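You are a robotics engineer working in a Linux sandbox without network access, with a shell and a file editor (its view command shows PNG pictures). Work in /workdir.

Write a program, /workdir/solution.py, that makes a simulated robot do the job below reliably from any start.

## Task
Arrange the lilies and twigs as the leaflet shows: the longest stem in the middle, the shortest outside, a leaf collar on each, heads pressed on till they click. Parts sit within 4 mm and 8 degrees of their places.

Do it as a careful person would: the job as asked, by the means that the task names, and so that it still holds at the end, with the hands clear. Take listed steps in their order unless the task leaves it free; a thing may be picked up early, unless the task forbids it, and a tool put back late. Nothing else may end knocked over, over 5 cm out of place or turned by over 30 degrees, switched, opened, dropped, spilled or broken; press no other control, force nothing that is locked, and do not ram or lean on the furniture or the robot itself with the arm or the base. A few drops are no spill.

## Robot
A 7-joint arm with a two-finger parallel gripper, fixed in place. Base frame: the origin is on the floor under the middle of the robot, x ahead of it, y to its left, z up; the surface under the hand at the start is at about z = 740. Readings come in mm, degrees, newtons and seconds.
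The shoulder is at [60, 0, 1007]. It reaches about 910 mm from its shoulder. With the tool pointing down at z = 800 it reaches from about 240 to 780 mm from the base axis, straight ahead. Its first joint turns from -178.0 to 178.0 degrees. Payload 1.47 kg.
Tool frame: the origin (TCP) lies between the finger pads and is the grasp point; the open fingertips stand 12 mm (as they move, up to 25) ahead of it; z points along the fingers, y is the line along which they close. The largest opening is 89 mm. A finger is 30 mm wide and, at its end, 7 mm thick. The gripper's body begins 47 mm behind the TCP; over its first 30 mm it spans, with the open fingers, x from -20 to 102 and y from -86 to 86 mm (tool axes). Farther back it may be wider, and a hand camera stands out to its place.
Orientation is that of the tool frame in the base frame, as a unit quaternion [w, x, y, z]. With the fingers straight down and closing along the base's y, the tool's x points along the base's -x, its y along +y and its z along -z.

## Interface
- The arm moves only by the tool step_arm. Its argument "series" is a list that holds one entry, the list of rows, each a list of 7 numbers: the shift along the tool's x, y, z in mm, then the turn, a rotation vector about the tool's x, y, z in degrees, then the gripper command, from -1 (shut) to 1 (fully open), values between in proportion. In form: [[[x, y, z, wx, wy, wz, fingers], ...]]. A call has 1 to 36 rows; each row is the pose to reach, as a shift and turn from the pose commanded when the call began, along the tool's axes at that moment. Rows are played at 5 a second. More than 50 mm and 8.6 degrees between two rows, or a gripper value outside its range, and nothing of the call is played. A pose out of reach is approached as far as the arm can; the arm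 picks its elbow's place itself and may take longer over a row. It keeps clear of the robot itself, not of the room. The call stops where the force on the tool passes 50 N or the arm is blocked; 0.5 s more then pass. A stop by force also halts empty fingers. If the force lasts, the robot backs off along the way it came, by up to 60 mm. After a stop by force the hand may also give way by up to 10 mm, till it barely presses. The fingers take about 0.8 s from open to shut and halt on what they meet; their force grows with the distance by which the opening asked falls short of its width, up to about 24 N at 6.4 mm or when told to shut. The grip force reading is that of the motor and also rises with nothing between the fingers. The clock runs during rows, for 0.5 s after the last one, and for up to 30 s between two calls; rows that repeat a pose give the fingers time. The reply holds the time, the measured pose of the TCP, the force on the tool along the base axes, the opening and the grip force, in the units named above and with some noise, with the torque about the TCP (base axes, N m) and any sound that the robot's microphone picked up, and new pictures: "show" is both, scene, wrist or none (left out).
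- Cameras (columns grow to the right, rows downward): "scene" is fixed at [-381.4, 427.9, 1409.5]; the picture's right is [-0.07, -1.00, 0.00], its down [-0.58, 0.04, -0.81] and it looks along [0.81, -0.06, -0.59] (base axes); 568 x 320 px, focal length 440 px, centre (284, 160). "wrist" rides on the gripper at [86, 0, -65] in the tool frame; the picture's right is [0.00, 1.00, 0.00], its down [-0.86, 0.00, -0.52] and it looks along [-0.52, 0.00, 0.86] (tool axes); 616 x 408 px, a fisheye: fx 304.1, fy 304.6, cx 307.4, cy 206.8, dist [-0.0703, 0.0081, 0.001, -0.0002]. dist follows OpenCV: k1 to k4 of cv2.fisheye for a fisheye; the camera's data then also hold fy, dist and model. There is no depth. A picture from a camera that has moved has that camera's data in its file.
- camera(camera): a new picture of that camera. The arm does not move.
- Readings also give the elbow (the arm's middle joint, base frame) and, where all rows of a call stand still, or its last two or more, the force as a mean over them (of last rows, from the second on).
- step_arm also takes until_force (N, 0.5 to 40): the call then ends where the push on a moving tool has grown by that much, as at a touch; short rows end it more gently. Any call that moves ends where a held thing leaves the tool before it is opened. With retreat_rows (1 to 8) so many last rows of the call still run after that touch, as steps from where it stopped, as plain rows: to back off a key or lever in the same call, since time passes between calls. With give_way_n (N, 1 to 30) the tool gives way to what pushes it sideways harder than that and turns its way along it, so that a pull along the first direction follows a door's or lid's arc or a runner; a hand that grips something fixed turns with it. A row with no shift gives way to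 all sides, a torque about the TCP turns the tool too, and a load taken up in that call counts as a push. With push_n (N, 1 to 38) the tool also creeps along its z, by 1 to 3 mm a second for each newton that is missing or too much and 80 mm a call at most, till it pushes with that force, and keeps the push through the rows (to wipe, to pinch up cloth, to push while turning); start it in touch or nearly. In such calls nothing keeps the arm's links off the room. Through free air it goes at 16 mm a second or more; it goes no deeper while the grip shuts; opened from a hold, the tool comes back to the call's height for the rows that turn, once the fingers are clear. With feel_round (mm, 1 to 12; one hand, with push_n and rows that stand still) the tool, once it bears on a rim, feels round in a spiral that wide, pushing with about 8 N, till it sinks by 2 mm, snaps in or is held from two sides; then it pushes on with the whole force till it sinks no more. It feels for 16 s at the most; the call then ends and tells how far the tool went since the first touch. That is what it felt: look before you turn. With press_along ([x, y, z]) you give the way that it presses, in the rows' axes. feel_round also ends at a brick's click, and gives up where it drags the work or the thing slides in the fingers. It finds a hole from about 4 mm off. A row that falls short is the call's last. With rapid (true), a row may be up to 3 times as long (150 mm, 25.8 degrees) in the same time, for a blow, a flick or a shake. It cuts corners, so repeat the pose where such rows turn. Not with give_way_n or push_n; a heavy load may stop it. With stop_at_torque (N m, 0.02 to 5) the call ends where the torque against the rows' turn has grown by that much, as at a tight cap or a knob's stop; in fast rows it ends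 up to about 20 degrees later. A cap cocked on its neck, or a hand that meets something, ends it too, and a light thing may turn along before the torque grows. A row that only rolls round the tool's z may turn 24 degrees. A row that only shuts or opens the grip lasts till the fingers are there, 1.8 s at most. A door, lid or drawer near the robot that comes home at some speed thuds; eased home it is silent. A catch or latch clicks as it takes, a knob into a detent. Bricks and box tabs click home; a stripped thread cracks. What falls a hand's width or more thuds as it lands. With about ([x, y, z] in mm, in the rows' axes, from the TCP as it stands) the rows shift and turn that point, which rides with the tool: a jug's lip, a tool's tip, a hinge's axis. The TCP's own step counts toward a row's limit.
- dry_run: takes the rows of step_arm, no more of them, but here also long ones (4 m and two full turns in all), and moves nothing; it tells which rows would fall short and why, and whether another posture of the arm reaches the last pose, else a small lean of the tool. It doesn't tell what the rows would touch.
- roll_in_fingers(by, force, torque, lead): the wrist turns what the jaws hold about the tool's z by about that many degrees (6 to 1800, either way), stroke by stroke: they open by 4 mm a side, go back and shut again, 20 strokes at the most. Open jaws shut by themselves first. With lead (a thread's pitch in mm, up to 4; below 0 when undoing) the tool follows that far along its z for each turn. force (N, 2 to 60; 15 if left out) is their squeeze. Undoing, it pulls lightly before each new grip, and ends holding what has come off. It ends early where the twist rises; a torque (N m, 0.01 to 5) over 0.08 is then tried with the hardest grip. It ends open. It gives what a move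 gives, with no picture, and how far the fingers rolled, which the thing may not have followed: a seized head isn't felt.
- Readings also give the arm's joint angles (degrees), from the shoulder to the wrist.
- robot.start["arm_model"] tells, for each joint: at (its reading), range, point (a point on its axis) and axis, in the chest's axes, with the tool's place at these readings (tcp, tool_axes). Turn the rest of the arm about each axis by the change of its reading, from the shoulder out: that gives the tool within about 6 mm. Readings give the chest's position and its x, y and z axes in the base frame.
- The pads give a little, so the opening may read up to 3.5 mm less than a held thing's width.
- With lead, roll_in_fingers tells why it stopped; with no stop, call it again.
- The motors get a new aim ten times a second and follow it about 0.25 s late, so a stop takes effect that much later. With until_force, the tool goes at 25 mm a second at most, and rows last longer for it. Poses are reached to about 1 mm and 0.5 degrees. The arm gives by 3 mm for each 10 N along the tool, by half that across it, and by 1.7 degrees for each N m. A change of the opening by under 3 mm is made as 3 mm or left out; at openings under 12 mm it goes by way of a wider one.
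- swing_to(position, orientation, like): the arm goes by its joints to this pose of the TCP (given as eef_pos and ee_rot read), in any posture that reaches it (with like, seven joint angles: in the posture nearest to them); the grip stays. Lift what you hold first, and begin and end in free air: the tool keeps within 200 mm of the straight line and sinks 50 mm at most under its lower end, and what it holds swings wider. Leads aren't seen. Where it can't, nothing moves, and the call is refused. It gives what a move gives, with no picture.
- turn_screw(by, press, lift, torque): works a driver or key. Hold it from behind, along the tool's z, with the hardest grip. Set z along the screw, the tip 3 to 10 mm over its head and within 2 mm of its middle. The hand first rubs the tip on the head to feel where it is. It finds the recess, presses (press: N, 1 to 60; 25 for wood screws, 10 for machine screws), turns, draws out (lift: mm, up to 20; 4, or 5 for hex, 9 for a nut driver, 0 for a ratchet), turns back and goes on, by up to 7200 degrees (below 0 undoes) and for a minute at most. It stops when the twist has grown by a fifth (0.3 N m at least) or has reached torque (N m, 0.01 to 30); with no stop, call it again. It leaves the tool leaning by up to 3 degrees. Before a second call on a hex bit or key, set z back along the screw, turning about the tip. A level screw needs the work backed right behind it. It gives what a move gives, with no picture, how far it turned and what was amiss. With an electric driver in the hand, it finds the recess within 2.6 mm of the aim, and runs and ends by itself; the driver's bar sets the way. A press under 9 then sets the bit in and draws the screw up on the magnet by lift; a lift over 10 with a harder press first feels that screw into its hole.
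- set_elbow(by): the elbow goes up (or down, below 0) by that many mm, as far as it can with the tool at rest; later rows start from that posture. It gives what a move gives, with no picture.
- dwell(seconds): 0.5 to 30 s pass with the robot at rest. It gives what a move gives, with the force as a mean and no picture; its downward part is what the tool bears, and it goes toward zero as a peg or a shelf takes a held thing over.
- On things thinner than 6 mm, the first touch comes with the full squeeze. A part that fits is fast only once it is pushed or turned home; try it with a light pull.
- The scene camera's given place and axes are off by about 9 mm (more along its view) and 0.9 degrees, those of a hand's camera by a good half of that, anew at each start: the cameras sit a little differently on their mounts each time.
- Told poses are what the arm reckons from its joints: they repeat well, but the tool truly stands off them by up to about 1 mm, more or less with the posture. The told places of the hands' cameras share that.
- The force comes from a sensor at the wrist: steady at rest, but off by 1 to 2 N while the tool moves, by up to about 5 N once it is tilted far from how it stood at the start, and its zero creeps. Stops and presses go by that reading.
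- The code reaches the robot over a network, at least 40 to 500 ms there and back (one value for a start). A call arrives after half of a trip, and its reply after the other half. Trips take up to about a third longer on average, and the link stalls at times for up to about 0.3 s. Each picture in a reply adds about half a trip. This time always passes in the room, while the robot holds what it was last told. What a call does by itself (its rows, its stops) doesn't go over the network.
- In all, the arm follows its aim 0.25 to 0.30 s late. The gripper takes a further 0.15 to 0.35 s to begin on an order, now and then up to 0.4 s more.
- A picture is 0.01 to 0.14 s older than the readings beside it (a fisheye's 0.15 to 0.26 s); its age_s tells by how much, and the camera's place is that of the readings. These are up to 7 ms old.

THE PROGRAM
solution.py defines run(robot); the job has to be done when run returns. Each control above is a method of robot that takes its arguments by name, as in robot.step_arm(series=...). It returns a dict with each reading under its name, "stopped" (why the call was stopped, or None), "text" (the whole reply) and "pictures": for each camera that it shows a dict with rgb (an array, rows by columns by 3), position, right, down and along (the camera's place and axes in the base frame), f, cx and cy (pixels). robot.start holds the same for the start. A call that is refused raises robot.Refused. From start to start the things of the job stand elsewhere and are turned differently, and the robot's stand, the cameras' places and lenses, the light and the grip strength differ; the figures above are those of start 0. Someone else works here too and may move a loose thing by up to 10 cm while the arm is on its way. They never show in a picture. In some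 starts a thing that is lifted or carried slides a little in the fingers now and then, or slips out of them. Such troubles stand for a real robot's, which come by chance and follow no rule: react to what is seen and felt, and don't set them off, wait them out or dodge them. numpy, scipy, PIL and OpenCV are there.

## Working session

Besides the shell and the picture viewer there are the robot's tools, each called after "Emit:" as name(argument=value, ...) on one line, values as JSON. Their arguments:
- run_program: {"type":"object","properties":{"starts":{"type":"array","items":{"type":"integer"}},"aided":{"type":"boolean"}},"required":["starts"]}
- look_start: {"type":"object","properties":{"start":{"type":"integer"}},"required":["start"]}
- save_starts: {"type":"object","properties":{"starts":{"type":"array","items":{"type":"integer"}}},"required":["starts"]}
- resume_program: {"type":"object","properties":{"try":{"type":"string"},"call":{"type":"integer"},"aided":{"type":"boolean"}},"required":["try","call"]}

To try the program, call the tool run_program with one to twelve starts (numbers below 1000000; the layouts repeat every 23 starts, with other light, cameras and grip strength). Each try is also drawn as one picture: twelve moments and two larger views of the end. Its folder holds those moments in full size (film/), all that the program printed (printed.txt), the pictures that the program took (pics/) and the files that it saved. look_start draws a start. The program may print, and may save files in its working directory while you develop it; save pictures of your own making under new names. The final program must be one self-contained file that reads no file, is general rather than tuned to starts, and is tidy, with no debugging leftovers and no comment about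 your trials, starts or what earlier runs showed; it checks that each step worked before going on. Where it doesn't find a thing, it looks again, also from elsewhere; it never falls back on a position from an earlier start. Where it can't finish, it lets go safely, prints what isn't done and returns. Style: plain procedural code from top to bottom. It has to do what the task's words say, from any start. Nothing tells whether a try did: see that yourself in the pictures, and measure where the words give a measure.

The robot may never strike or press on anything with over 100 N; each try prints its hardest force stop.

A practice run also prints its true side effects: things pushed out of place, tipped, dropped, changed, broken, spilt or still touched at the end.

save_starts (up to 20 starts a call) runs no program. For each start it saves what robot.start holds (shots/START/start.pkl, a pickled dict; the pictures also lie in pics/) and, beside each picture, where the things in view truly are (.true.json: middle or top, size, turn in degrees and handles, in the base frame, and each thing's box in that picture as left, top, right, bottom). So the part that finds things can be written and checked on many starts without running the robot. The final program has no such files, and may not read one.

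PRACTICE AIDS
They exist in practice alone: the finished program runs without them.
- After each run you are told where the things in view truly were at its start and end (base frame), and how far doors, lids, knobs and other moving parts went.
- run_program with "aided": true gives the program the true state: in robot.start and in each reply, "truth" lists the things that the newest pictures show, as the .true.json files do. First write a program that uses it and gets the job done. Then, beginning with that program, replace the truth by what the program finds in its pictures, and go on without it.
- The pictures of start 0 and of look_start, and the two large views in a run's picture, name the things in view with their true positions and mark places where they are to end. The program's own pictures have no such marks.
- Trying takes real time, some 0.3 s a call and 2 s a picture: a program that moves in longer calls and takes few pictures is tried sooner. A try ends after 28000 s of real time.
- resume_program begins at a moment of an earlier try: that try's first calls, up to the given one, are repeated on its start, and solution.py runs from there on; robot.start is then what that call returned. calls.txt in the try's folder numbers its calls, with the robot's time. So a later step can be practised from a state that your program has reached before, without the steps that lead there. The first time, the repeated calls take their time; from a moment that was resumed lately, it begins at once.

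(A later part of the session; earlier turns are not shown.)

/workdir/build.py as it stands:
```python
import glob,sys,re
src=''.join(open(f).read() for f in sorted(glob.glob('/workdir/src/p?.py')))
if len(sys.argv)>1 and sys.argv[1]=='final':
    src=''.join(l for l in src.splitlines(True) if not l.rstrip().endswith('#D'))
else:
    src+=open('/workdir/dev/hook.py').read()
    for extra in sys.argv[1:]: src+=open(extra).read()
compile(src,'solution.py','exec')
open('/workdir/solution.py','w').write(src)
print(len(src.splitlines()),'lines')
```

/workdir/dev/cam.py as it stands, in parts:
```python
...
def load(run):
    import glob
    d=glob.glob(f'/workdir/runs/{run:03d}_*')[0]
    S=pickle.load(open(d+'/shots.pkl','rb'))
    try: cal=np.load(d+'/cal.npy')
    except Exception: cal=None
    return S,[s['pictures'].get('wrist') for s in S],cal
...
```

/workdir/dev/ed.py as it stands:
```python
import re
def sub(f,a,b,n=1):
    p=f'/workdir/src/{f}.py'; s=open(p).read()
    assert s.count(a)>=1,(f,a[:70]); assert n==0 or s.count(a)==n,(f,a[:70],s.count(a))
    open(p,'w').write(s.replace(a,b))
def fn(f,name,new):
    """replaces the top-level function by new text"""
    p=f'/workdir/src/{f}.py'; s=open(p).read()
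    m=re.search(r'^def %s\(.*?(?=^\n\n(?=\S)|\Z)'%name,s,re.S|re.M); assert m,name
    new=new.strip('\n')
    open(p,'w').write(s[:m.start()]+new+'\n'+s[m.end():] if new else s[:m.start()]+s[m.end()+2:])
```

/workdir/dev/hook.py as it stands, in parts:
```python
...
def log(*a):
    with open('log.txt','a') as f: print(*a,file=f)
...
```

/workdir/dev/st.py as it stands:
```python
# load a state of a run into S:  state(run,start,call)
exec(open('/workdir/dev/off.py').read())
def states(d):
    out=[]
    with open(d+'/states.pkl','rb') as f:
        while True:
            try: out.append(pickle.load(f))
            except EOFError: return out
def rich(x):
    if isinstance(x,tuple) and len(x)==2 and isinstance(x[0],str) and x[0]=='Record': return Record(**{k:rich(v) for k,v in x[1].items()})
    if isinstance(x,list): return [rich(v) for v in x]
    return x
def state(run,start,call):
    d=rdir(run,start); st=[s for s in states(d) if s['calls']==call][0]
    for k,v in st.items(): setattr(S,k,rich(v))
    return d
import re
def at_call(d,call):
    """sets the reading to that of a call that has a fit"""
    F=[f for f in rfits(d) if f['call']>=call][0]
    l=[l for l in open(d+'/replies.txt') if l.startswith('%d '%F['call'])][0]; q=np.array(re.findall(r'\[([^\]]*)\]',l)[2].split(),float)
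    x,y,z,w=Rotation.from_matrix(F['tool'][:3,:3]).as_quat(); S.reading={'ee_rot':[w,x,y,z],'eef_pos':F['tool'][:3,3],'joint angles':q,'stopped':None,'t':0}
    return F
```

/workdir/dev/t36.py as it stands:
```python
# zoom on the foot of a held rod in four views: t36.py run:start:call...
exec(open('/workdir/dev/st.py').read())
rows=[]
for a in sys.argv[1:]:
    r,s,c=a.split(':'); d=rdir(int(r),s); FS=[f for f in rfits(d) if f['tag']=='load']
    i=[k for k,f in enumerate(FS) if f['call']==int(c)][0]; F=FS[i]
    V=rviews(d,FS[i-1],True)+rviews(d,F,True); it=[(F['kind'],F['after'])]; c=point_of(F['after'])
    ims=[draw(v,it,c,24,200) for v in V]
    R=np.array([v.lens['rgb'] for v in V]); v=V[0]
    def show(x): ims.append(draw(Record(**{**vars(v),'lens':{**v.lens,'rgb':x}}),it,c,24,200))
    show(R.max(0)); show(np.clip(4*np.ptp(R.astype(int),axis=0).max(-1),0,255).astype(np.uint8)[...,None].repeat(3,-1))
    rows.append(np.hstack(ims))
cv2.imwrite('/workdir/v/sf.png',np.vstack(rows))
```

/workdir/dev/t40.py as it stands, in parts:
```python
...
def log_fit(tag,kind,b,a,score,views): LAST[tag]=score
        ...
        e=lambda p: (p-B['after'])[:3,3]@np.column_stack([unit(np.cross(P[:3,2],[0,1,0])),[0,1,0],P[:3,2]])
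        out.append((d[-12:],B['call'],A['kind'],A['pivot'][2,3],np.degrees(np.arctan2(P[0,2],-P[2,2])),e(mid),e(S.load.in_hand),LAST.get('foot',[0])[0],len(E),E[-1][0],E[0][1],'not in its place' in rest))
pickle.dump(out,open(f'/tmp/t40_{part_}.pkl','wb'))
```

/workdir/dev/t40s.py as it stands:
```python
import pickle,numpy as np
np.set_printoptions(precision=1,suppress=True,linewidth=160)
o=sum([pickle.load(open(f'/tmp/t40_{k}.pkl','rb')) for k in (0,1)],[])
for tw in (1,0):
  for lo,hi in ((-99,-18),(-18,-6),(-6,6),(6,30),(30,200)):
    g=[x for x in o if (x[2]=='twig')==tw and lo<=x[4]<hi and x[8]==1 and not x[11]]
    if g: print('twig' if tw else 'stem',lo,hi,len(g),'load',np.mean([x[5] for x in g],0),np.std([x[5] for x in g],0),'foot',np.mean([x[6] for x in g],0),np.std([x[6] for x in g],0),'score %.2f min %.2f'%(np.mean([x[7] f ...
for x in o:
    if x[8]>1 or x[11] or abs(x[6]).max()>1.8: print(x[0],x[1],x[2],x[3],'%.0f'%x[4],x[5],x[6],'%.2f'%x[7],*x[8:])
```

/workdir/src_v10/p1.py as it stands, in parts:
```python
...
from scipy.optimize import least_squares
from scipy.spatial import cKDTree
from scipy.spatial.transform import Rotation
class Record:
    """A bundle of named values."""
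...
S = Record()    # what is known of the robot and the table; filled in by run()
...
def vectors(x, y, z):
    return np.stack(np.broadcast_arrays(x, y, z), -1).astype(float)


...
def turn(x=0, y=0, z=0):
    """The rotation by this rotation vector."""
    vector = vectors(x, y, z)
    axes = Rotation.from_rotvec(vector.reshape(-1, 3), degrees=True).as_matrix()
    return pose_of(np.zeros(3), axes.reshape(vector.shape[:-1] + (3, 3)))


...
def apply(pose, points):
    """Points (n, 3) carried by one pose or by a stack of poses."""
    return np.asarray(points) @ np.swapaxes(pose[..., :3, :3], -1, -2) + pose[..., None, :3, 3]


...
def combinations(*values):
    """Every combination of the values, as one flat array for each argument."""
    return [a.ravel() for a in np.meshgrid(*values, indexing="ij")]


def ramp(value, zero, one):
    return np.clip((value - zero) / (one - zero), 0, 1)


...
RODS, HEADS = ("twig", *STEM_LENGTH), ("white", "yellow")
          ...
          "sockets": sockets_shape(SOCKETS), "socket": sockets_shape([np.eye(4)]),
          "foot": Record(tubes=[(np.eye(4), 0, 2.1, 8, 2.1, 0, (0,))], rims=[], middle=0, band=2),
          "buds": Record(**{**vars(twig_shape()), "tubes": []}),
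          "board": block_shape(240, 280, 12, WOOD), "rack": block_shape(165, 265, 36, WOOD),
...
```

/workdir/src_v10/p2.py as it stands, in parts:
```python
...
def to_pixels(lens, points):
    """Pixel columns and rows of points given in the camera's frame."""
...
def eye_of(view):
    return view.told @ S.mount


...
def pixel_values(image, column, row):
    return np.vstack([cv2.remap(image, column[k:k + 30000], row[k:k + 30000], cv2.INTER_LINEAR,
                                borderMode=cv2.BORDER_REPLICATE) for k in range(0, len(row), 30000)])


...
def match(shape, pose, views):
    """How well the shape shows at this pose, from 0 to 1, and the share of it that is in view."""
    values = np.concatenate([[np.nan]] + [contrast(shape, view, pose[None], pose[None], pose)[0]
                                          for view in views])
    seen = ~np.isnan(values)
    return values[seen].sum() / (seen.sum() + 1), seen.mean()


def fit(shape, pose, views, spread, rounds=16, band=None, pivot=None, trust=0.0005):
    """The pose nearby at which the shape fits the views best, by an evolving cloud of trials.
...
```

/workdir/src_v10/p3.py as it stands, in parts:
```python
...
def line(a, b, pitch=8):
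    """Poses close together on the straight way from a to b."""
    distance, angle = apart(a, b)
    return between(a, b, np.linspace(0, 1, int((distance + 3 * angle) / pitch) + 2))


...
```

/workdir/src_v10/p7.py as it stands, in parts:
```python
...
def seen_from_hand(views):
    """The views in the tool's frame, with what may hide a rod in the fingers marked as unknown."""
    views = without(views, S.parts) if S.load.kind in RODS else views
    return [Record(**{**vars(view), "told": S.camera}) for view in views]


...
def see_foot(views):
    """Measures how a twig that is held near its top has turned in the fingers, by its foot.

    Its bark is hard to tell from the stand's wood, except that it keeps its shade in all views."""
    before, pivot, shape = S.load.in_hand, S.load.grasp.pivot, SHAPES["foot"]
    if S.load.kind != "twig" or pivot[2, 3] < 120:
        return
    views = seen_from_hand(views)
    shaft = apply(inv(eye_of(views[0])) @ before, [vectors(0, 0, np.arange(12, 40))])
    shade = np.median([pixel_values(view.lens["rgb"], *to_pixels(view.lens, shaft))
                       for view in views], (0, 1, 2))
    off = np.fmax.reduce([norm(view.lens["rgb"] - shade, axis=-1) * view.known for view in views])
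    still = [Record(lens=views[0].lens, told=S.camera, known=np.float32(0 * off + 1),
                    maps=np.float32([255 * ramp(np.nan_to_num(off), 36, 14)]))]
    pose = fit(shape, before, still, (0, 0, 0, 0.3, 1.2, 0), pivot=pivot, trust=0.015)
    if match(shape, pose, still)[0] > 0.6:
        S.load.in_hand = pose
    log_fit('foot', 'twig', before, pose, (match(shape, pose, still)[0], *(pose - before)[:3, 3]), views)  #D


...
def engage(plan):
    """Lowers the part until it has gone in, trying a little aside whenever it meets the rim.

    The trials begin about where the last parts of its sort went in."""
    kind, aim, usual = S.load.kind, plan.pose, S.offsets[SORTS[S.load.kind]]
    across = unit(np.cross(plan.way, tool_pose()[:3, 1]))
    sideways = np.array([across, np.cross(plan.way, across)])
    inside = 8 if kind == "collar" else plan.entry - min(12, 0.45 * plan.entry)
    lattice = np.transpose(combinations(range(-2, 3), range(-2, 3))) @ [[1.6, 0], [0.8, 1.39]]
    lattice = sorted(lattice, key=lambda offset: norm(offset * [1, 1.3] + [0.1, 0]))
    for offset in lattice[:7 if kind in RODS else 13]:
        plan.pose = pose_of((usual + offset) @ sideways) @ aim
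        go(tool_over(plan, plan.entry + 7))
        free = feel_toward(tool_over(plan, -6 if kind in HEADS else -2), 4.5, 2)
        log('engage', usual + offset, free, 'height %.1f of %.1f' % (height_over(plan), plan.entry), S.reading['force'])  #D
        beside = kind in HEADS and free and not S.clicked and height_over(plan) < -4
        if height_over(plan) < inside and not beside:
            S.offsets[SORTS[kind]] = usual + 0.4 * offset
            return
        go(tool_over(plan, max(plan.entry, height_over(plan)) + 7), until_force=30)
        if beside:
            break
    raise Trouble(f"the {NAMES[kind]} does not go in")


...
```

```bash
cd /workdir && python - <<'E'
exec(open('/workdir/dev/ed.py').read())
sub('p7','''    pose = fit(shape, before, still, (0, 0, 0, 0.3, 1.2, 0), pivot=pivot, trust=0.015)
    if match(shape, pose, still)[0] > 0.6:
''','''    sideways, along = combinations(np.linspace(-0.8, 0.8, 5), np.linspace(-6, 6, 41))
    trials = before @ pivot @ turn(sideways, along) @ inv(pivot)
    scores = [match(shape, trial, still)[0] for trial in trials] - 0.012 * abs(along)
    pose = fit(shape, trials[np.argmax(scores)], still, (0, 0, 0, 0.2, 0.3, 0), pivot=pivot)
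    if match(shape, pose, still)[0] > 0.75:
''')
sub('p7','lattice[:7 if kind in RODS else 13]','lattice[:7 if kind in RODS and not S.load.failures else 13]')
E
python build.py; (time (OMP_NUM_THREADS=1 python dev/t40.py 0 & OMP_NUM_THREADS=1 python dev/t40.py 1; wait)) 2>&1 | tail -5; python dev/t40s.py | grep -v -e stem -e " 49.0" -e short -e medium
```

```text
2720 lines

real	1m17.801s
user	2m1.587s
sys	0m2.806s
twig -99 -18 19 load [-0.2  0.  -0.2] [0.5 0.1 0.7] foot [ 1.2 -0.  -0.2] [2.2 0.3 0.7] score 0.93 min 0.82
twig -18 -6 3 load [-0.2  0.1 -0.1] [0.3 0.1 0.1] foot [-0.1  0.1 -0.1] [0.5 0.1 0.1] score 0.82 min 0.59
twig -6 6 43 load [ 0. -0. -0.] [0.4 0.2 0.2] foot [-0.3 -0.2 -0. ] [0.8 0.3 0.2] score 0.94 min 0.77
twig 6 30 11 load [ 0.1 -0.  -0.1] [0.1 0.1 0.1] foot [-0.2 -0.1 -0.1] [0.4 0.3 0.1] score 0.95 min 0.92
twig 30 200 3 load [0.1 0.4 0.2] [0.2 0.6 0.1] foot [0.1 0.4 0.2] [0.2 0.6 0.1] score 0.00 min 0.00
/031_start73 122 twig 182.0 10 [29.9  1.3 -0.9] [29.9  1.1 -0.9] 0.93 1 -0.4  0.  -1.9 True
/031_start73 434 twig 150.0 80 [-1.3  0.2  2.9] [-0.9  0.   2.9] 0.94 1 -0.4  0.  -1.9 True
034_start136 88 twig 165.0 -25 [0.2 0.1 0. ] [ 1.  -0.4  0. ] 0.91 12 -3.6  0.  28.0 False
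034_start136 167 twig 165.0 -25 [-0.4 -0.   0. ] [5.9 0.6 0.1] 0.90 6 -0.9  1.4 27.9 True
034_start136 708 twig 182.0 -34 [ 5.5  0.8 -0.3] [ 4.5  0.4 -0.3] 0.95 13  2.8 -1.1 29.9 True
035_start136 96 twig 165.0 -23 [-0.1  0.   0. ] [9.5 1.2 0.3] 0.84 1 -0.4  0.  -1.7 True
035_start136 141 twig 165.0 -23 [0. 0. 0.] [8.9 1.3 0.2] 0.93 1 -0.4  0.  -1.1 True
035_start136 202 twig 165.0 -24 [ 0.1 -0.  -0. ] [8.9 1.9 0.2] 0.86 1 -0.4  0.  -2.3 True
035_start136 983 twig 165.0 -35 [0.1 0.1 0. ] [2.2 0.2 0.1] 0.93 1 -1.  0. 0.3 False
035_start148 74 twig 165.0 -24 [0. 0. 0.] [-0.5 -0.1  0. ] 0.96 2 -2.  0. 26.8 False
035_start154 137 twig 165.0 -24 [0. 0. 0.] [-0.8 -0.2  0. ] 0.95 2 -2.  0. 27.8 False
/031_start83 75 twig 165.0 -24 [-1.6 -0.2  0. ] [ 2.2 -0.4  0. ] 0.83 1 -0.4  0.  -1.2 False
/031_start83 128 twig 165.0 -34 [1.1 0.  0.2] [5.2 1.1 0.3] 0.84 2 -2.  0. 26.8 False
034_start118 137 twig 165.0 -24 [-1.6  0.2 -3.1] [-1.2 -0.  -3.1] 0.95 1 -0.4  0.  2.8 False
034_start131 140 twig 165.0 -25 [ 0.2 -0.   0.1] [ 0.1 -0.   0.1] 0.96 4 -1.2  1.4 27.2 False
035_start155 49 twig 165.0 -24 [0. 0. 0.] [7.9 0.5 0.2] 0.95 1 -0.4  0.  -0.9 False
035_start155 75 twig 165.0 -24 [0. 0. 0.] [6.6 0.  0.1] 0.95 1 -0.4  0.  -0.6 False
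```

```bash
cd /workdir && grep -h "fit foot" runs/035_start15[345]/log.txt runs/035_start14*/log.txt | sed 's/  */ /g; s/\[ /[/g' | awk '{for(i=1;i<=NF;i++) if($i=="score") print $4,$(i+1),$(i+2),$(i+3)}' | tr '\n' ';'; python dev/t36.py 035:155:49 035:155:75 031:83:128 031:83:75
```

```text
#45 0.95 -0.83 -0.30;#67 0.96 -0.97 -0.43;#90 0.87 -0.17 0.22;#112 0.87 -1.68 0.33;#67 0.96 0.11 0.26;#89 0.96 -0.23 -0.29;#113 0.96 -0.21 -0.23;#137 0.95 -0.75 -0.12;#49 0.95 7.02 0.49;#75 0.94 5.13 0.02;#102 0.96 0.37 0.10;#125 0.96 1.09 0.11;#72 0.94 -1.09 -0.48;#94 0.96 -0.86 0.05;#116 0.96 -1.57 -0.22;#138 0.96 -0.40 -0.63;#45 0.96 0.33 0.19;#74 0.96 -0.44 -0.02;#100 0.96 0.38 -0.19;#123 0.96 0.51 0.27;
```

View /workdir/v/sf.png

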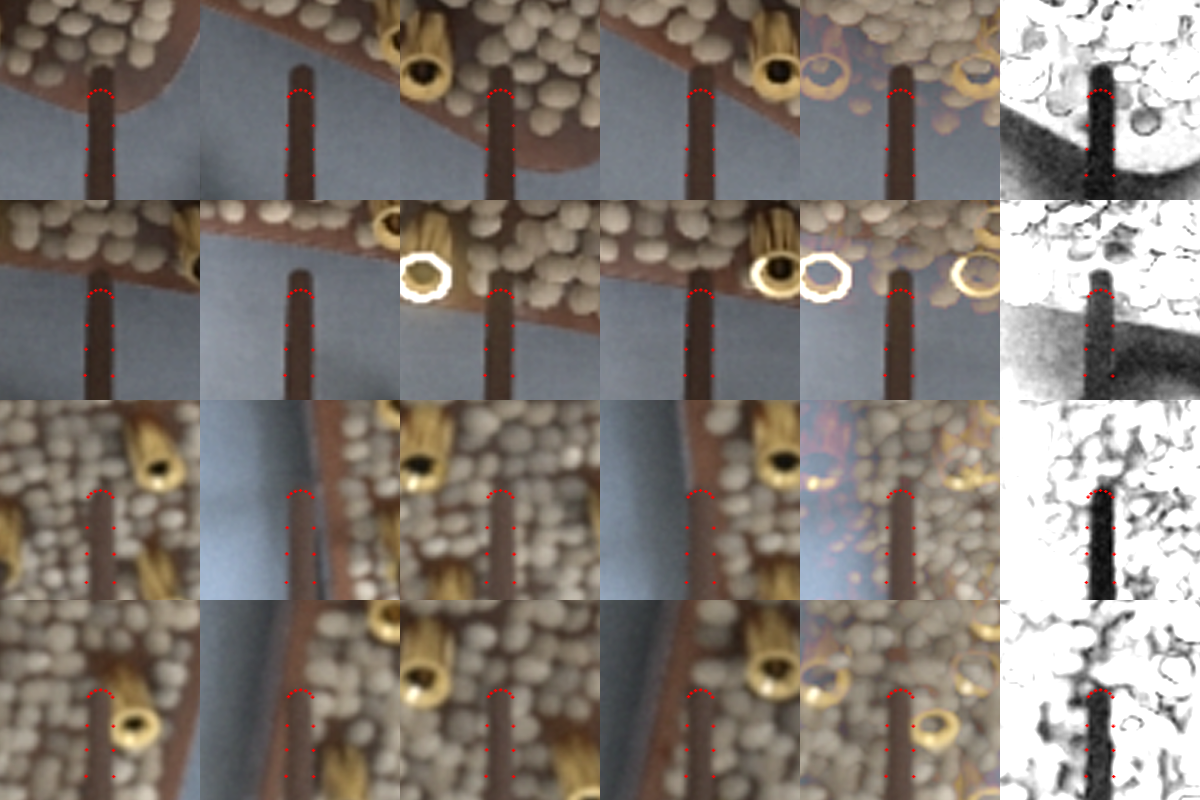

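```bash
cd /workdir && python - <<'E'
exec(open('/workdir/dev/ed.py').read())
sub('p7','''    shade = np.median([pixel_values(view.lens["rgb"], *to_pixels(view.lens, shaft))
                       for view in views], (0, 1, 2))
    off = np.fmax.reduce([norm(view.lens["rgb"] - shade, axis=-1) * view.known for view in views])
    still = [Record(lens=views[0].lens, told=S.camera, known=np.float32(0 * off + 1),
                    maps=np.float32([255 * ramp(np.nan_to_num(off), 36, 14)]))]
''','''    off = np.nan
    for view in views:
        rgb = cv2.GaussianBlur(np.float32(view.lens["rgb"]), (0, 0), 0.7)
        shade = np.median(pixel_values(rgb, *to_pixels(view.lens, shaft))[0], 0)
        off = np.fmax(off, norm(rgb - shade, axis=-1) * view.known)
    still = [Record(lens=views[0].lens, told=S.camera, known=np.float32(0 * off + 1),
                    maps=np.float32([255 * ramp(np.log1p(np.nan_to_num(off)), 3.7, 2.3)]))]
''')
E
python build.py; (time (OMP_NUM_THREADS=1 python dev/t40.py 0 & OMP_NUM_THREADS=1 python dev/t40.py 1; wait)) 2>&1 | tail -5; python dev/t40s.py | grep -v -e stem -e " 49.0" -e short -e medium
```

```text
2722 lines

real	1m12.980s
user	1m54.531s
sys	0m2.248s
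twig -99 -18 19 load [-0.2  0.  -0.2] [0.5 0.1 0.7] foot [ 0.7 -0.  -0.2] [2.2 0.4 0.7] score 0.92 min 0.78
twig -18 -6 3 load [-0.2  0.1 -0.1] [0.3 0.1 0.1] foot [-0.7  0.3 -0.1] [0.6 0.2 0.1] score 0.92 min 0.88
twig -6 6 43 load [ 0. -0. -0.] [0.4 0.2 0.2] foot [-0.9 -0.2 -0. ] [1.4 0.3 0.2] score 0.93 min 0.81
twig 6 30 11 load [ 0.1 -0.  -0.1] [0.1 0.1 0.1] foot [-0.7 -0.2 -0.1] [0.5 0.2 0.1] score 0.94 min 0.92
twig 30 200 3 load [0.1 0.4 0.2] [0.2 0.6 0.1] foot [0.1 0.4 0.2] [0.2 0.6 0.1] score 0.00 min 0.00
/031_start73 122 twig 182.0 10 [29.9  1.3 -0.9] [29.5  1.  -0.9] 0.93 1 -0.4  0.  -1.9 True
/031_start73 434 twig 150.0 80 [-1.3  0.2  2.9] [-0.2  0.   2.9] 0.93 1 -0.4  0.  -1.9 True
034_start136 88 twig 165.0 -25 [0.2 0.1 0. ] [ 0.9 -0.3  0. ] 0.86 12 -3.6  0.  28.0 False
034_start136 167 twig 165.0 -25 [-0.4 -0.   0. ] [5.8 0.8 0.1] 0.88 6 -0.9  1.4 27.9 True
034_start136 708 twig 182.0 -34 [ 5.5  0.8 -0.3] [ 4.5  0.3 -0.3] 0.95 13  2.8 -1.1 29.9 True
035_start136 96 twig 165.0 -23 [-0.1  0.   0. ] [8.5 0.9 0.2] 0.84 1 -0.4  0.  -1.7 True
035_start136 141 twig 165.0 -23 [0. 0. 0.] [8.5 0.9 0.2] 0.91 1 -0.4  0.  -1.1 True
035_start136 202 twig 165.0 -24 [ 0.1 -0.  -0. ] [8.2 1.4 0.2] 0.81 1 -0.4  0.  -2.3 True
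035_start136 983 twig 165.0 -35 [0.1 0.1 0. ] [1.9 0.3 0.1] 0.89 1 -1.  0. 0.3 False
035_start148 74 twig 165.0 -24 [0. 0. 0.] [-0.8 -0.1  0. ] 0.95 2 -2.  0. 26.8 False
035_start154 137 twig 165.0 -24 [0. 0. 0.] [-0.8 -0.   0. ] 0.96 2 -2.  0. 27.8 False
/031_start83 128 twig 165.0 -34 [1.1 0.  0.2] [ 0.9 -0.   0.2] 0.82 2 -2.  0. 26.8 False
/031_start91 97 twig 182.0 0 [-0.2  0.  -0.1] [-8.4 -0.8  0.1] 0.81 1 -0.4  0.  -1.9 False
034_start118 137 twig 165.0 -24 [-1.6  0.2 -3.1] [-1.7  0.2 -3.1] 0.96 1 -0.4  0.  2.8 False
034_start131 140 twig 165.0 -25 [ 0.2 -0.   0.1] [-0.8  0.1  0.1] 0.96 4 -1.2  1.4 27.2 False
035_start140 116 twig 182.0 -1 [0. 0. 0.] [-2.6 -0.2  0. ] 0.94 1 -0.4  0.  1.2 False
035_start155 49 twig 165.0 -24 [0. 0. 0.] [7.3 0.3 0.2] 0.95 1 -0.4  0.  -0.9 False
035_start155 75 twig 165.0 -24 [0. 0. 0.] [6.1 0.  0.1] 0.96 1 -0.4  0.  -0.6 False
```

```bash
cd /workdir && python dev/t36.py 031:91:97 035:140:116 035:136:202; grep -A6 "fit foot twig #116" runs/035_start140/log.txt | cut -c1-140
```

```text
  fit foot twig #116 p44 d [ 1.5  0.6  0.   0.2 -0.5 -0. ] score 0.96 -1.57 -0.22 0.01 ERR [-337.8 -480.7 -753.3] tilt 178/1 yaw -151/-69.0
  fit stand stand #116 p44 d [-0.1  0.2  0.   0.   0.   0. ] score 0.27 0.27 3.73 
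  socket 7 [-0.2 -0.3 -0.1] 0.28 1.00
engage [-0.4  0. ] False height 1.2 of 27.5 [0.6, -0.7, 0.5]
  fit stand stand #122 p46 d [ 0.3 -0.4  0.   0.   0.   0. ] score 0.25 0.25 1.78 
  fit placed7 twig #122 p46 d [ 0.3  0.1  0.  -1.9  1.5 -0. ] score 0.71 1.00 ERR [-0.1  1.3  0.1] tilt 10/10 yaw 178/166.0
=== step 3 [('twig', 8, 0)] call 122 t 369 real 428
```

View /workdir/v/sf.png

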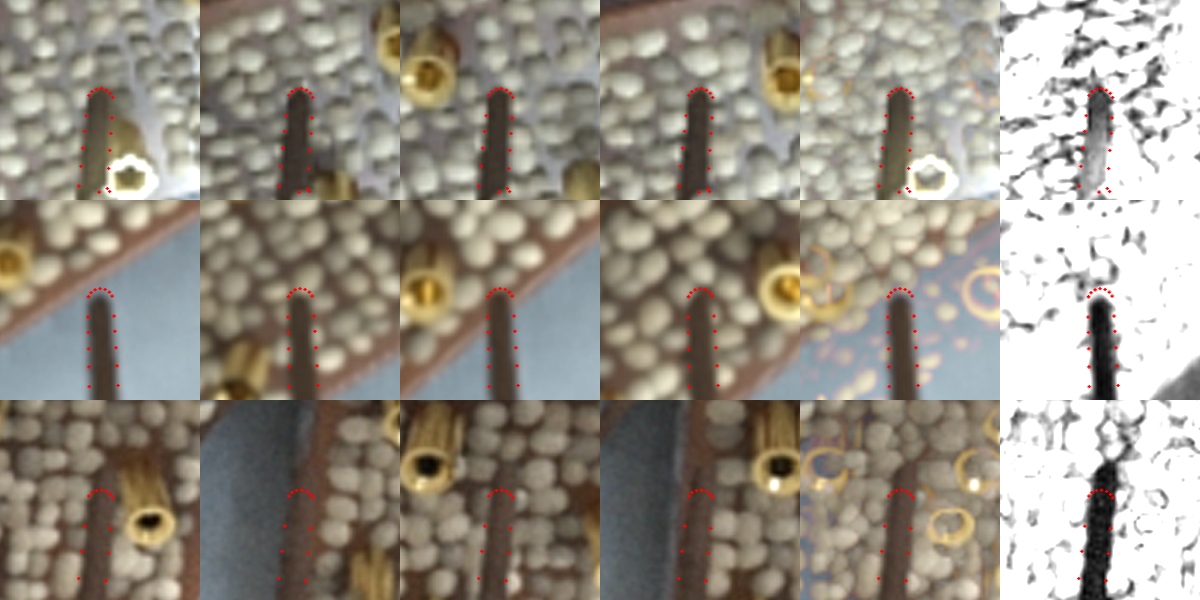

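```bash
cd /workdir && cp src/p7.py /tmp/p7_scan.py && python - <<'E'
exec(open('/workdir/dev/ed.py').read())
fn('p7','see_foot','''def see_foot(views):
    """Measures how a twig that is held near its top has turned in the fingers, by its foot.

    That lies where its even shade, followed down the shaft, first changes in most of the views."""
    before, pivot = S.load.in_hand, S.load.grasp.pivot
    if S.load.kind != "twig" or pivot[2, 3] < 120:
        return
    views = seen_from_hand(views)
    eye = eye_of(views[0])
    side = np.sign((inv(before @ pivot) @ eye)[0, 3])
    trials = before @ pivot @ turn(y=side * np.linspace(4.5, -5.5, 81)) @ inv(pivot)
    edge = apply(pivot, vectors(2.5 * side, [-1, 0, 1], -pivot[2, 3]))
    pixels = to_pixels(views[0].lens, apply(inv(eye) @ trials, edge))
    shades = np.array([(pixel_values(np.float32(view.lens["rgb"]), *pixels)
                        * pixel_values(view.known, *pixels)[..., None]).mean(1) for view in views])
    steps = norm(shades[:, 6:] - shades[:, :-6], axis=-1)
    steps = np.nansum(steps, 0) / np.maximum(np.isfinite(steps).sum(0), 2)
    peaks = np.nonzero((steps[1:-1] > 12) & (steps[1:-1] >= np.maximum(steps[:-2], steps[2:])))[0]
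    if len(peaks) and peaks[0] > 4:
        S.load.in_hand = trials[peaks[0] + 4]
    log_fit('foot', 'twig', before, S.load.in_hand, (steps[peaks[0] + 1] if len(peaks) else 0, *(S.load.in_hand - before)[:3, 3], steps), views)  #D
''')
E
sed -i "s/'not in its place' in rest))/'not in its place' in rest,LAST.get('foot',[0])[-1]))/" dev/t40.py; sed -i 's/\*x\[8:\])/*x[8:12])/' dev/t40s.py
python build.py; (time (OMP_NUM_THREADS=1 python dev/t40.py 0 & OMP_NUM_THREADS=1 python dev/t40.py 1; wait)) 2>&1 | tail -5; python dev/t40s.py | grep -v -e stem -e " 49.0" -e short -e medium
cat > dev/t40p.py <<'E'
import pickle,numpy as np,cv2
o=sum([pickle.load(open(f'/tmp/t40_{k}.pkl','rb')) for k in (0,1)],[])
o=sorted([x for x in o if np.ndim(x[12])],key=lambda x:x[4])
ims=[]
for x in o:
    im=np.full((70,150,3),255,np.uint8); s=x[12]
    cv2.line(im,(0,69-12),(149,69-12),(200,200,200)); cv2.line(im,(66,0),(66,69),(200,200,200))
    cv2.polylines(im,[np.int32(np.c_[2*np.arange(len(s)),69-np.minimum(s,69)])],False,(0,0,255))
    cv2.putText(im,'%s#%d %.0f'%(x[0].split('start')[1],x[1],x[4]),(1,9),0,0.33,(0,0,0)); cv2.putText(im,'%.1f'%(x[6][0]),(1,22),0,0.33,(0,0,0))
    im[:,-1]=0; im[-1]=0; ims.append(im)
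while len(ims)%9: ims.append(ims[0]*0)
cv2.imwrite('/workdir/v/sf.png',np.vstack([np.hstack(ims[k:k+9]) for k in range(0,len(ims),9)]))
E
python dev/t40p.py
```

```text
2720 lines

real	1m10.740s
user	1m45.824s
sys	0m2.494s
twig -99 -18 19 load [-0.2  0.  -0.2] [0.5 0.1 0.7] foot [ 1.1  0.1 -0.2] [2.2 0.3 0.7] score 63.62 min 13.06
twig -18 -6 3 load [-0.2  0.1 -0.1] [0.3 0.1 0.1] foot [-0.2  0.1 -0.1] [0.4 0.1 0.1] score 53.10 min 22.22
twig -6 6 43 load [ 0. -0. -0.] [0.4 0.2 0.2] foot [-0.3  0.1  0. ] [2.3 0.3 0.2] score 68.34 min 12.34
twig 6 30 11 load [ 0.1 -0.  -0.1] [0.1 0.1 0.1] foot [ 0.1 -0.  -0.1] [0.3 0.1 0.1] score 68.77 min 17.48
twig 30 200 3 load [0.1 0.4 0.2] [0.2 0.6 0.1] foot [0.1 0.4 0.2] [0.2 0.6 0.1] score 0.00 min 0.00
/031_start73 122 twig 182.0 10 [29.9  1.3 -0.9] [30.3  1.2 -0.8] 43.67 1 -0.4  0.  -1.9 True
/031_start73 434 twig 150.0 80 [-1.3  0.2  2.9] [-0.6  0.1  2.9] 73.46 1 -0.4  0.  -1.9 True
034_start136 88 twig 165.0 -25 [0.2 0.1 0. ] [1.3 0.1 0. ] 24.99 12 -3.6  0.  28.0 False
034_start136 167 twig 165.0 -25 [-0.4 -0.   0. ] [ 5.8 -0.1  0.1] 22.18 6 -0.9  1.4 27.9 True
034_start136 708 twig 182.0 -34 [ 5.5  0.8 -0.3] [ 4.3  0.7 -0.3] 40.37 13  2.8 -1.1 29.9 True
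035_start136 70 twig 182.0 0 [0. 0. 0.] [-10.3  -0.    0.3] 17.61 1 -0.4  0.  -0.4 False
035_start136 96 twig 165.0 -23 [-0.1  0.   0. ] [8.9 0.  0.3] 36.85 1 -0.4  0.  -1.7 True
035_start136 141 twig 165.0 -23 [0. 0. 0.] [ 9.  -0.3  0.2] 29.50 1 -0.4  0.  -1.1 True
035_start136 202 twig 165.0 -24 [ 0.1 -0.  -0. ] [7.  0.1 0.1] 22.39 1 -0.4  0.  -2.3 True
035_start148 74 twig 165.0 -24 [0. 0. 0.] [0. 0. 0.] 76.18 2 -2.  0. 26.8 False
035_start154 137 twig 165.0 -24 [0. 0. 0.] [-0.4  0.   0. ] 77.80 2 -2.  0. 27.8 False
/031_start83 75 twig 165.0 -24 [-1.6 -0.2  0. ] [2.7 0.1 0. ] 30.18 1 -0.4  0.  -1.2 False
/031_start83 128 twig 165.0 -34 [1.1 0.  0.2] [5.  0.  0.3] 25.07 2 -2.  0. 26.8 False
034_start118 137 twig 165.0 -24 [-1.6  0.2 -3.1] [-1.3  0.2 -3.1] 99.71 1 -0.4  0.  2.8 False
034_start131 140 twig 165.0 -25 [ 0.2 -0.   0.1] [0.5 0.  0.1] 112.65 4 -1.2  1.4 27.2 False
035_start140 138 twig 182.0 -0 [0. 0. 0.] [-10.5   2.    0.3] 15.32 1 -0.4  0.  0.1 False
035_start155 49 twig 165.0 -24 [0. 0. 0.] [7.5 1.  0.2] 73.60 1 -0.4  0.  -0.9 False
035_start155 75 twig 165.0 -24 [0. 0. 0.] [ 6.5 -0.1  0.1] 65.80 1 -0.4  0.  -0.6 False
```

View /workdir/v/sf.png

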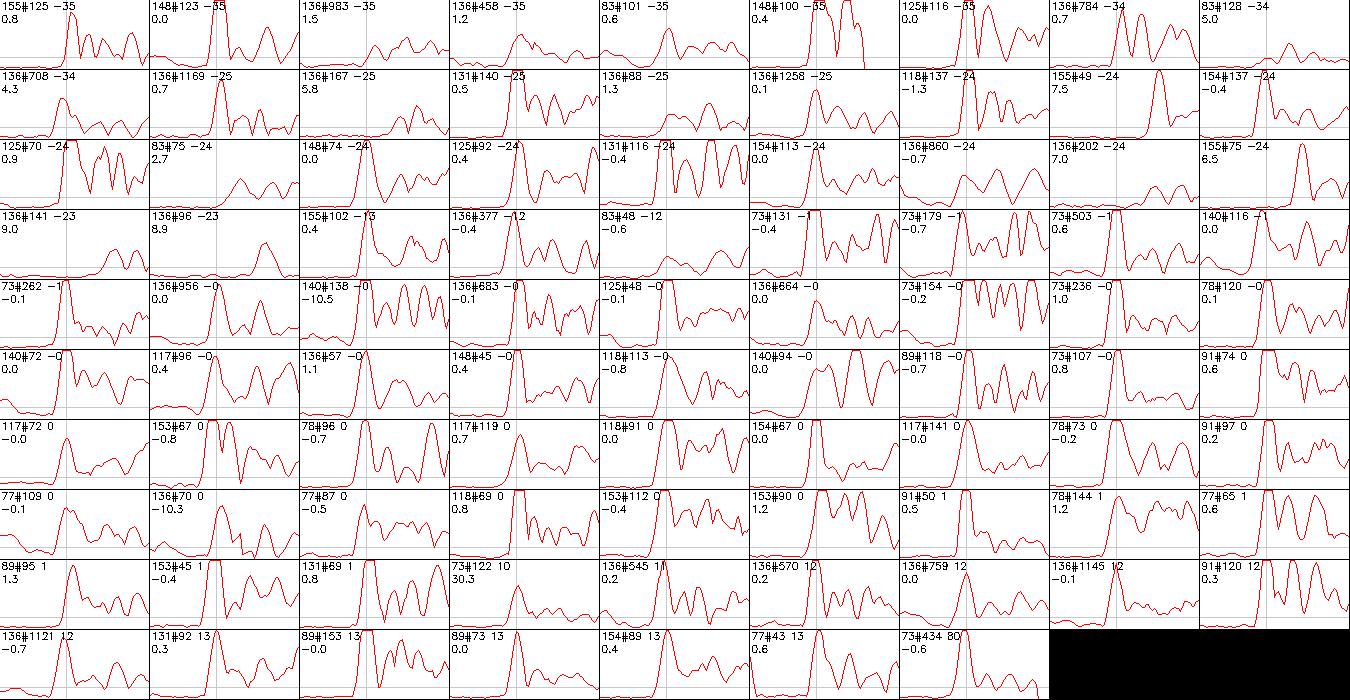

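```bash
cd /workdir && python - <<'E'
exec(open('/workdir/dev/ed.py').read())
sub('p7','np.linspace(4.5, -5.5, 81)','np.linspace(3, -5.5, 69)')
sub('p7','''    peaks = np.nonzero((steps[1:-1] > 12) & (steps[1:-1] >= np.maximum(steps[:-2], steps[2:])))[0]
    if len(peaks) and peaks[0] > 4:
        S.load.in_hand = trials[peaks[0] + 4]
    log_fit('foot', 'twig', before, S.load.in_hand, (steps[peaks[0] + 1] if len(peaks) else 0, *(S.load.in_hand - before)[:3, 3], steps), views)  #D
''','''    peaks = find_peaks(steps, height=max(8, 0.22 * steps.max()))[0]
    if len(peaks):
        S.load.in_hand = trials[peaks[0] + 3]
    log_fit('foot', 'twig', before, S.load.in_hand, (steps[peaks[0]] if len(peaks) else 0, *(S.load.in_hand - before)[:3, 3]), views)  #D
''')
sub('p1','from scipy.spatial import cKDTree','from scipy.signal import find_peaks\nfrom scipy.spatial import cKDTree')
sub('p1','''          "foot": Record(tubes=[(np.eye(4), 0, 2.1, 8, 2.1, 0, (0,))], rims=[], middle=0, band=2),
''','')
E
python build.py; (time (OMP_NUM_THREADS=1 python dev/t40.py 0 & OMP_NUM_THREADS=1 python dev/t40.py 1; wait)) 2>&1 | tail -5; python dev/t40s.py | grep -v -e stem -e " 49.0" -e short -e medium
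```

```text
2720 lines

real	1m21.183s
user	2m5.480s
sys	0m2.871s
twig -99 -18 19 load [-0.2  0.  -0.2] [0.5 0.1 0.7] foot [ 1.2  0.1 -0.2] [2.2 0.3 0.7] score 70.06 min 23.33
twig -18 -6 3 load [-0.2  0.1 -0.1] [0.3 0.1 0.1] foot [-0.2  0.1 -0.1] [0.4 0.1 0.1] score 53.10 min 22.22
twig -6 6 43 load [ 0. -0. -0.] [0.4 0.2 0.2] foot [ 0.2  0.  -0. ] [0.6 0.2 0.2] score 81.15 min 48.88
twig 6 30 11 load [ 0.1 -0.  -0.1] [0.1 0.1 0.1] foot [ 0.1 -0.  -0.1] [0.3 0.1 0.1] score 77.05 min 56.37
twig 30 200 3 load [0.1 0.4 0.2] [0.2 0.6 0.1] foot [0.1 0.4 0.2] [0.2 0.6 0.1] score 0.00 min 0.00
/031_start73 122 twig 182.0 10 [29.9  1.3 -0.9] [30.3  1.2 -0.8] 43.67 1 -0.4  0.  -1.9 True
/031_start73 434 twig 150.0 80 [-1.3  0.2  2.9] [-0.6  0.1  2.9] 73.46 1 -0.4  0.  -1.9 True
034_start136 88 twig 165.0 -25 [0.2 0.1 0. ] [1.3 0.1 0. ] 24.99 12 -3.6  0.  28.0 False
034_start136 167 twig 165.0 -25 [-0.4 -0.   0. ] [ 5.8 -0.1  0.1] 22.18 6 -0.9  1.4 27.9 True
034_start136 708 twig 182.0 -34 [ 5.5  0.8 -0.3] [ 4.3  0.7 -0.3] 40.37 13  2.8 -1.1 29.9 True
035_start136 96 twig 165.0 -23 [-0.1  0.   0. ] [8.9 0.  0.3] 36.85 1 -0.4  0.  -1.7 True
035_start136 141 twig 165.0 -23 [0. 0. 0.] [ 9.  -0.3  0.2] 29.50 1 -0.4  0.  -1.1 True
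035_start136 202 twig 165.0 -24 [ 0.1 -0.  -0. ] [7.  0.1 0.1] 22.39 1 -0.4  0.  -2.3 True
035_start148 74 twig 165.0 -24 [0. 0. 0.] [0. 0. 0.] 76.18 2 -2.  0. 26.8 False
035_start154 137 twig 165.0 -24 [0. 0. 0.] [-0.4  0.   0. ] 77.80 2 -2.  0. 27.8 False
/031_start83 75 twig 165.0 -24 [-1.6 -0.2  0. ] [2.7 0.1 0. ] 30.18 1 -0.4  0.  -1.2 False
/031_start83 128 twig 165.0 -34 [1.1 0.  0.2] [1.1 0.  0.2] 10.82 2 -2.  0. 26.8 False
034_start118 137 twig 165.0 -24 [-1.6  0.2 -3.1] [-1.3  0.2 -3.1] 99.71 1 -0.4  0.  2.8 False
034_start131 140 twig 165.0 -25 [ 0.2 -0.   0.1] [0.5 0.  0.1] 112.65 4 -1.2  1.4 27.2 False
035_start155 49 twig 165.0 -24 [0. 0. 0.] [7.5 1.  0.2] 73.60 1 -0.4  0.  -0.9 False
035_start155 75 twig 165.0 -24 [0. 0. 0.] [ 6.5 -0.1  0.1] 65.80 1 -0.4  0.  -0.6 False
```

```bash
cd /workdir && for r in "154 18 18" "153 18 18"; do W=150 ./lg 35 $r | grep -v -e "fit stand" -e "fit part"; done | head -75
```

```text
=== step 18 [('white', 2, 0)] call 534 t 1574 real 1273
plan white [741.5 292.1 755.1] n 3 (([61.5, 56. , -45. , 0. , 1. ]), '44+26', ([27.4, 32.8, -3.9, 105.9, -8.4, 12.7, 12.8]))
untwist [64.3 -18.4 -9.7 139.6 -34.5 17.7 -151. ] [26.4 24. -2.3 103.1 -7.2 24.3 10.8]
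plan white [741.5 290.7 757.8] n 2 (([61.5, 56. , -45. , 0. , 0. ]), '38+17', ([28.8, 33.1, -5.2, 104.9, -10. , 14.5, 14. ]))
plan white [741.6 291. 757.1] n 2 (([61.5, 56. , -45. , 0. , 0. ]), '39+17', ([28.4, 33.2, -4.7, 104.4, -10.8, 15.2, 14.6]))
gap 56.1 56 [0.3 0. -0. 0. 0. 0.1]
 fit load white #557 p191 d [0.7 -0.8 -0.6 -1. -0.3 0.5] score 0.50 0.47 ERR [148.8 -83.5 108.9] tilt 1/13 yaw 82/-7.0
 fit placed2 long #557 p191 d [-0. 0.2 0. 0.4 0.6 -0. ] score 0.93 0.17 ERR [-1.1 -0.3 -0. ] tilt 1/0 yaw -24/-65.0
 fit load white #560 p193 d [0.2 -0.1 -0. 0.1 0.2 0.2] score 0.50 0.49 ERR [138.7 -88.3 79.3] tilt 1/13 yaw 82/-7.0
 fit placed2 long #560 p193 d [0.6 0.6 0. 0.2 -0.7 -0. ] score 0.95 0.24 ERR [-0.2 -0.6 -0. ] tilt 0/0 yaw -24/-65.0
engage [-0.9 0. ] False height 3.5 of 12.5 [-1.0, -0.3, 0.7]
press True False height 2.5 [-1.3, -0.4, 12.3]
 call 564 None ['heard: snap']
press True True height 1.0 [-1.2, -0.4, 15.6]
upright [0.7 -0.6 0. ]
 fit placed2 white #570 p195 d [-0.2 -0.7 2. 0.2 -0.2 -1.4] score 0.64 0.64 2.01 -1.73 ERR [120.8 -95.1 54. ] tilt 0/13 yaw 80/-7.0
=== step 18 [('white', 2, 0)] call 485 t 1328 real 1207
plan white [281.1 -566.8 762. ] n 1 (([61.5, 56. , -75. , 0. , 0. ]), '84+22', ([-65.2, 64.7, -14.9, 36.4, 17.7, 93.5, 148.3]))
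plan white [281.7 -567.6 763.2] n 1 (([61.5, 56. , -75. , 0. , 0. ]), '72+14', ([-56.7, 60. , -28.8, 47.8, 26.6, 88.1, 145.2]))
plan white [281.7 -567.7 763.7] n 1 (([61.5, 56. , -75. , 0. , 0. ]), '70+14', ([-57. , 60.9, -28.8, 46.2, 26.5, 89. , 145.7]))
gap 55.7 56 [-1. 0.1 -0.4 -0.3 -0.3 -0.2]
 fit load white #504 p181 d [0. -0.4 -0.3 0.9 1.8 0.1] score 0.50 0.53 ERR [-101. -101.6 138.3] tilt 2/13 yaw -87/-28.0
 fit placed2 long #504 p181 d [0. 0. 0. 0. 0. -0.] score 0.00 0.00 ERR [-0.6 -1.6 -0. ] tilt 1/0 yaw -87/179.0
 fit load white #507 p183 d [0.4 -0.3 0. 0.3 0.6 0. ] score 0.52 0.53 ERR [-146.6 -76.6 110. ] tilt 1/13 yaw -87/-28.0
 fit placed2 long #507 p183 d [0.2 0.8 0. 0.3 1.3 0. ] score 0.87 0.06 ERR [-0.1 -3.4 -0. ] tilt 2/0 yaw -87/179.0
engage [-0.9 0. ] False height 3.2 of 12.5 [0.4, -0.5, 2.2]
 call 510 None ['heard: snap']
press True True height -1.1 [0.4, -0.7, 17.1]
upright [-0.1 -0.5 0. ]
 fit placed2 white #516 p185 d [-3.7 1.1 1. -0.3 -1.5 0.2] score 0.41 0.82 0.99 0.33 ERR [-128.2 -80.1 53. ] tilt 2/13 yaw -87/-28.0
```

```bash
cd /workdir && cat > dev/hs.py <<'E'
import sys,glob,re
for r in sys.argv[1:]:
  for d in sorted(glob.glob(f'/workdir/runs/{int(r):03d}_start*')):
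    L=open(d+'/log.txt').read(); last={}
    for m in re.finditer(r'fit placed(\d) (white|yellow|collar) #(\d+).*score (\S+) (\S+) (\S+) (\S+)',L):
        if float(m[4])>0.3 and float(m[5])>0.1: last[m[2][0]=='c',m[1]]=(float(m[6]),float(m[7]))
    print(d[-12:],'heads',' '.join('%+.0f/%+.0f'%last.get((False,str(k)),(99,99)) for k in range(5)),'| collars',' '.join('%+.0f/%+.0f'%last.get((True,str(k)),(99,99)) for k in range(5)))
E
python dev/hs.py 31 33 34 35; W=150 ./lg 35 154 15 15 | grep -v -e "fit stand"
```

```text
/031_start73 heads +99/+99 +99/+99 +99/+99 +99/+99 +99/+99 | collars +99/+99 +99/+99 +99/+99 +99/+99 +99/+99
/031_start77 heads +0/+0 +0/+2 +2/+1 -1/+1 +1/+30 | collars +2/-1 +1/-3 -0/+2 +1/+1 +3/-3
/031_start78 heads +3/+0 +2/-3 +2/-1 +1/-4 +2/-5 | collars +1/-3 +1/-3 +1/-1 +1/-2 +0/-1
/031_start83 heads +99/+99 +99/+99 +99/+99 +99/+99 +99/+99 | collars +0/-4 -0/-0 +99/+99 +0/-1 -0/-1
/031_start89 heads +0/-1 +0/+2 +99/+99 +1/-1 +1/+0 | collars -0/+1 +0/-0 +0/-0 +2/+2 +1/+1
/031_start91 heads +1/+3 -0/+1 +1/-1 -1/-0 +1/-2 | collars +1/-1 -1/+1 -0/-2 +0/+1 -0/-0
/033_start89 heads +1/+1 -1/+1 +2/-1 +0/+2 +1/+1 | collars +0/-1 +0/-1 -1/+0 -0/+3 -0/+1
034_start117 heads +1/+1 -2/+2 +3/+0 -0/-3 -1/-2 | collars -2/+2 -0/-3 -1/+0 -0/-0 -2/+5
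034_start118 heads +1/-2 +0/-1 +2/+1 +0/-2 +1/+2 | collars +0/+2 +1/+1 -1/-1 +1/-1 +1/-2
034_start125 heads +0/+1 -0/+2 +2/+3 +0/-3 +0/+2 | collars +0/-1 +0/+3 +1/-0 -0/+0 +0/+0
034_start131 heads +0/+2 -2/-2 +2/+2 -1/-2 -1/-2 | collars +0/+1 -0/-2 -3/-3 -2/-3 -1/-2
034_start136 heads +99/+99 +99/+99 +99/+99 +99/+99 +99/+99 | collars +99/+99 +99/+99 +99/+99 +99/+99 +99/+99
/034_start73 heads +1/+1 -0/+1 +2/-2 +0/-2 +2/-3 | collars -0/-0 -0/+2 +1/-0 -1/+1 -0/-1
035_start136 heads +1/-6 +1/+0 +3/-1 -0/-29 +1/-24 | collars +2/-6 +1/-1 -1/-1 -0/-3 -0/+2
035_start140 heads +2/+0 +1/+2 +4/-2 +2/-2 +2/-1 | collars +1/+1 +1/+1 +2/-1 +2/-3 -1/-1
035_start148 heads -1/+2 -1/+1 +2/-3 -2/-1 +1/+1 | collars -1/+3 -0/+0 +1/+1 -0/-0 -0/+1
035_start153 heads +3/+2 +2/-8 +2/+11 +0/-2 +1/-2 | collars -0/-2 +2/-1 +2/+3 -0/-1 +0/-1
035_start154 heads +1/+3 -0/-1 +3/-2 +2/+0 +0/+30 | collars +1/-3 +2/+0 +0/-1 +2/-2 +2/+1
035_start155 heads +2/+1 +0/+1 -0/+2 +0/+0 +1/+2 | collars -0/-2 +2/+5 +1/+1 +2/-1 +0/+2
=== step 15 [('white', 4, 0)] call 418 t 1280 real 1066
plan white [741.5 292.1 755.1] n 2 (([61.5, 56. , -55. , 0. , 0. ]), '35+12', ([17.9, 37.6, 7.7, 91.7, -13.8, 32.8, 14.2]))
plan white [584.5 -114. 752.3] n 2 (([61.5, 56. , -45. , 0. , 0. ]), '27+11', ([-30.2, 18.6, -0.5, 121.4, 48.7, 46.4, -131.3]))
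 fit part white #423 p156 d [-0.5 0.6 -0. 0.9 0. -2.1] score 0.61 ERR [1.1 0.6 -1. ] tilt 77/78 yaw 175/31.0
plan white [584.9 -114.1 752.7] n 1 (([61.5, 56. , -45. , 0. , 0. ]), '28+10', ([-30.3, 19.1, -0.3, 120.4, 47. , 47.1, -127.7]))
 fit part white #426 p157 d [0.8 0.6 -0.6 0.4 -0.7 0.3] score 0.60 ERR [1.5 1. -1.6] tilt 76/78 yaw 177/31.0
plan white [585.2 -113.8 752. ] n 1 (([61.5, 56. , -45. , 0. , 0. ]), '27+10', ([-29.8, 18.7, -0.2, 120.9, 46.6, 46.1, -127.2]))
gap 53.3 56 [-0.3 0. 0.2 0. -0.1 0.1]
 fit load white #437 p159 d [0.2 -0.2 0.2 -0.4 -0.4 0.1] score 0.48 0.47 ERR [-1.4 -0.2 0.5] tilt 12/12 yaw 143/-18.0
 fit placed4 short #437 p159 d [0.2 0.1 0. 0.7 -1.6 0. ] score 0.94 0.33 ERR [1.1 -0.3 0.4] tilt 13/13 yaw -8/-49.0
 fit load white #440 p161 d [0.1 -0.5 0.4 0.5 -0.6 -0. ] score 0.50 0.51 ERR [-1.1 -0.6 0.5] tilt 12/12 yaw 142/-18.0
 fit placed4 short #440 p161 d [-0.3 0.4 0. 0.1 -0.6 -0. ] score 0.95 0.37 ERR [0.4 0. 0.2] tilt 13/13 yaw -8/-49.0
engage [-0.9 0. ] False height 1.8 of 12.5 [-0.5, 0.3, 1.2]
press True False height -0.2 [-2.8, 2.0, 13.0]
 call 444 None ['heard: snap']
press True True height -1.0 [-3.9, 2.0, 16.0]
 fit placed4 white #449 p163 d [1.4 0.1 -1.2 -0.1 0.8 -11.7] score 0.55 0.84 -1.21 -11.54 ERR [-2.5 0.1 -2.1] tilt 14/12 yaw 130/-7.0
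```

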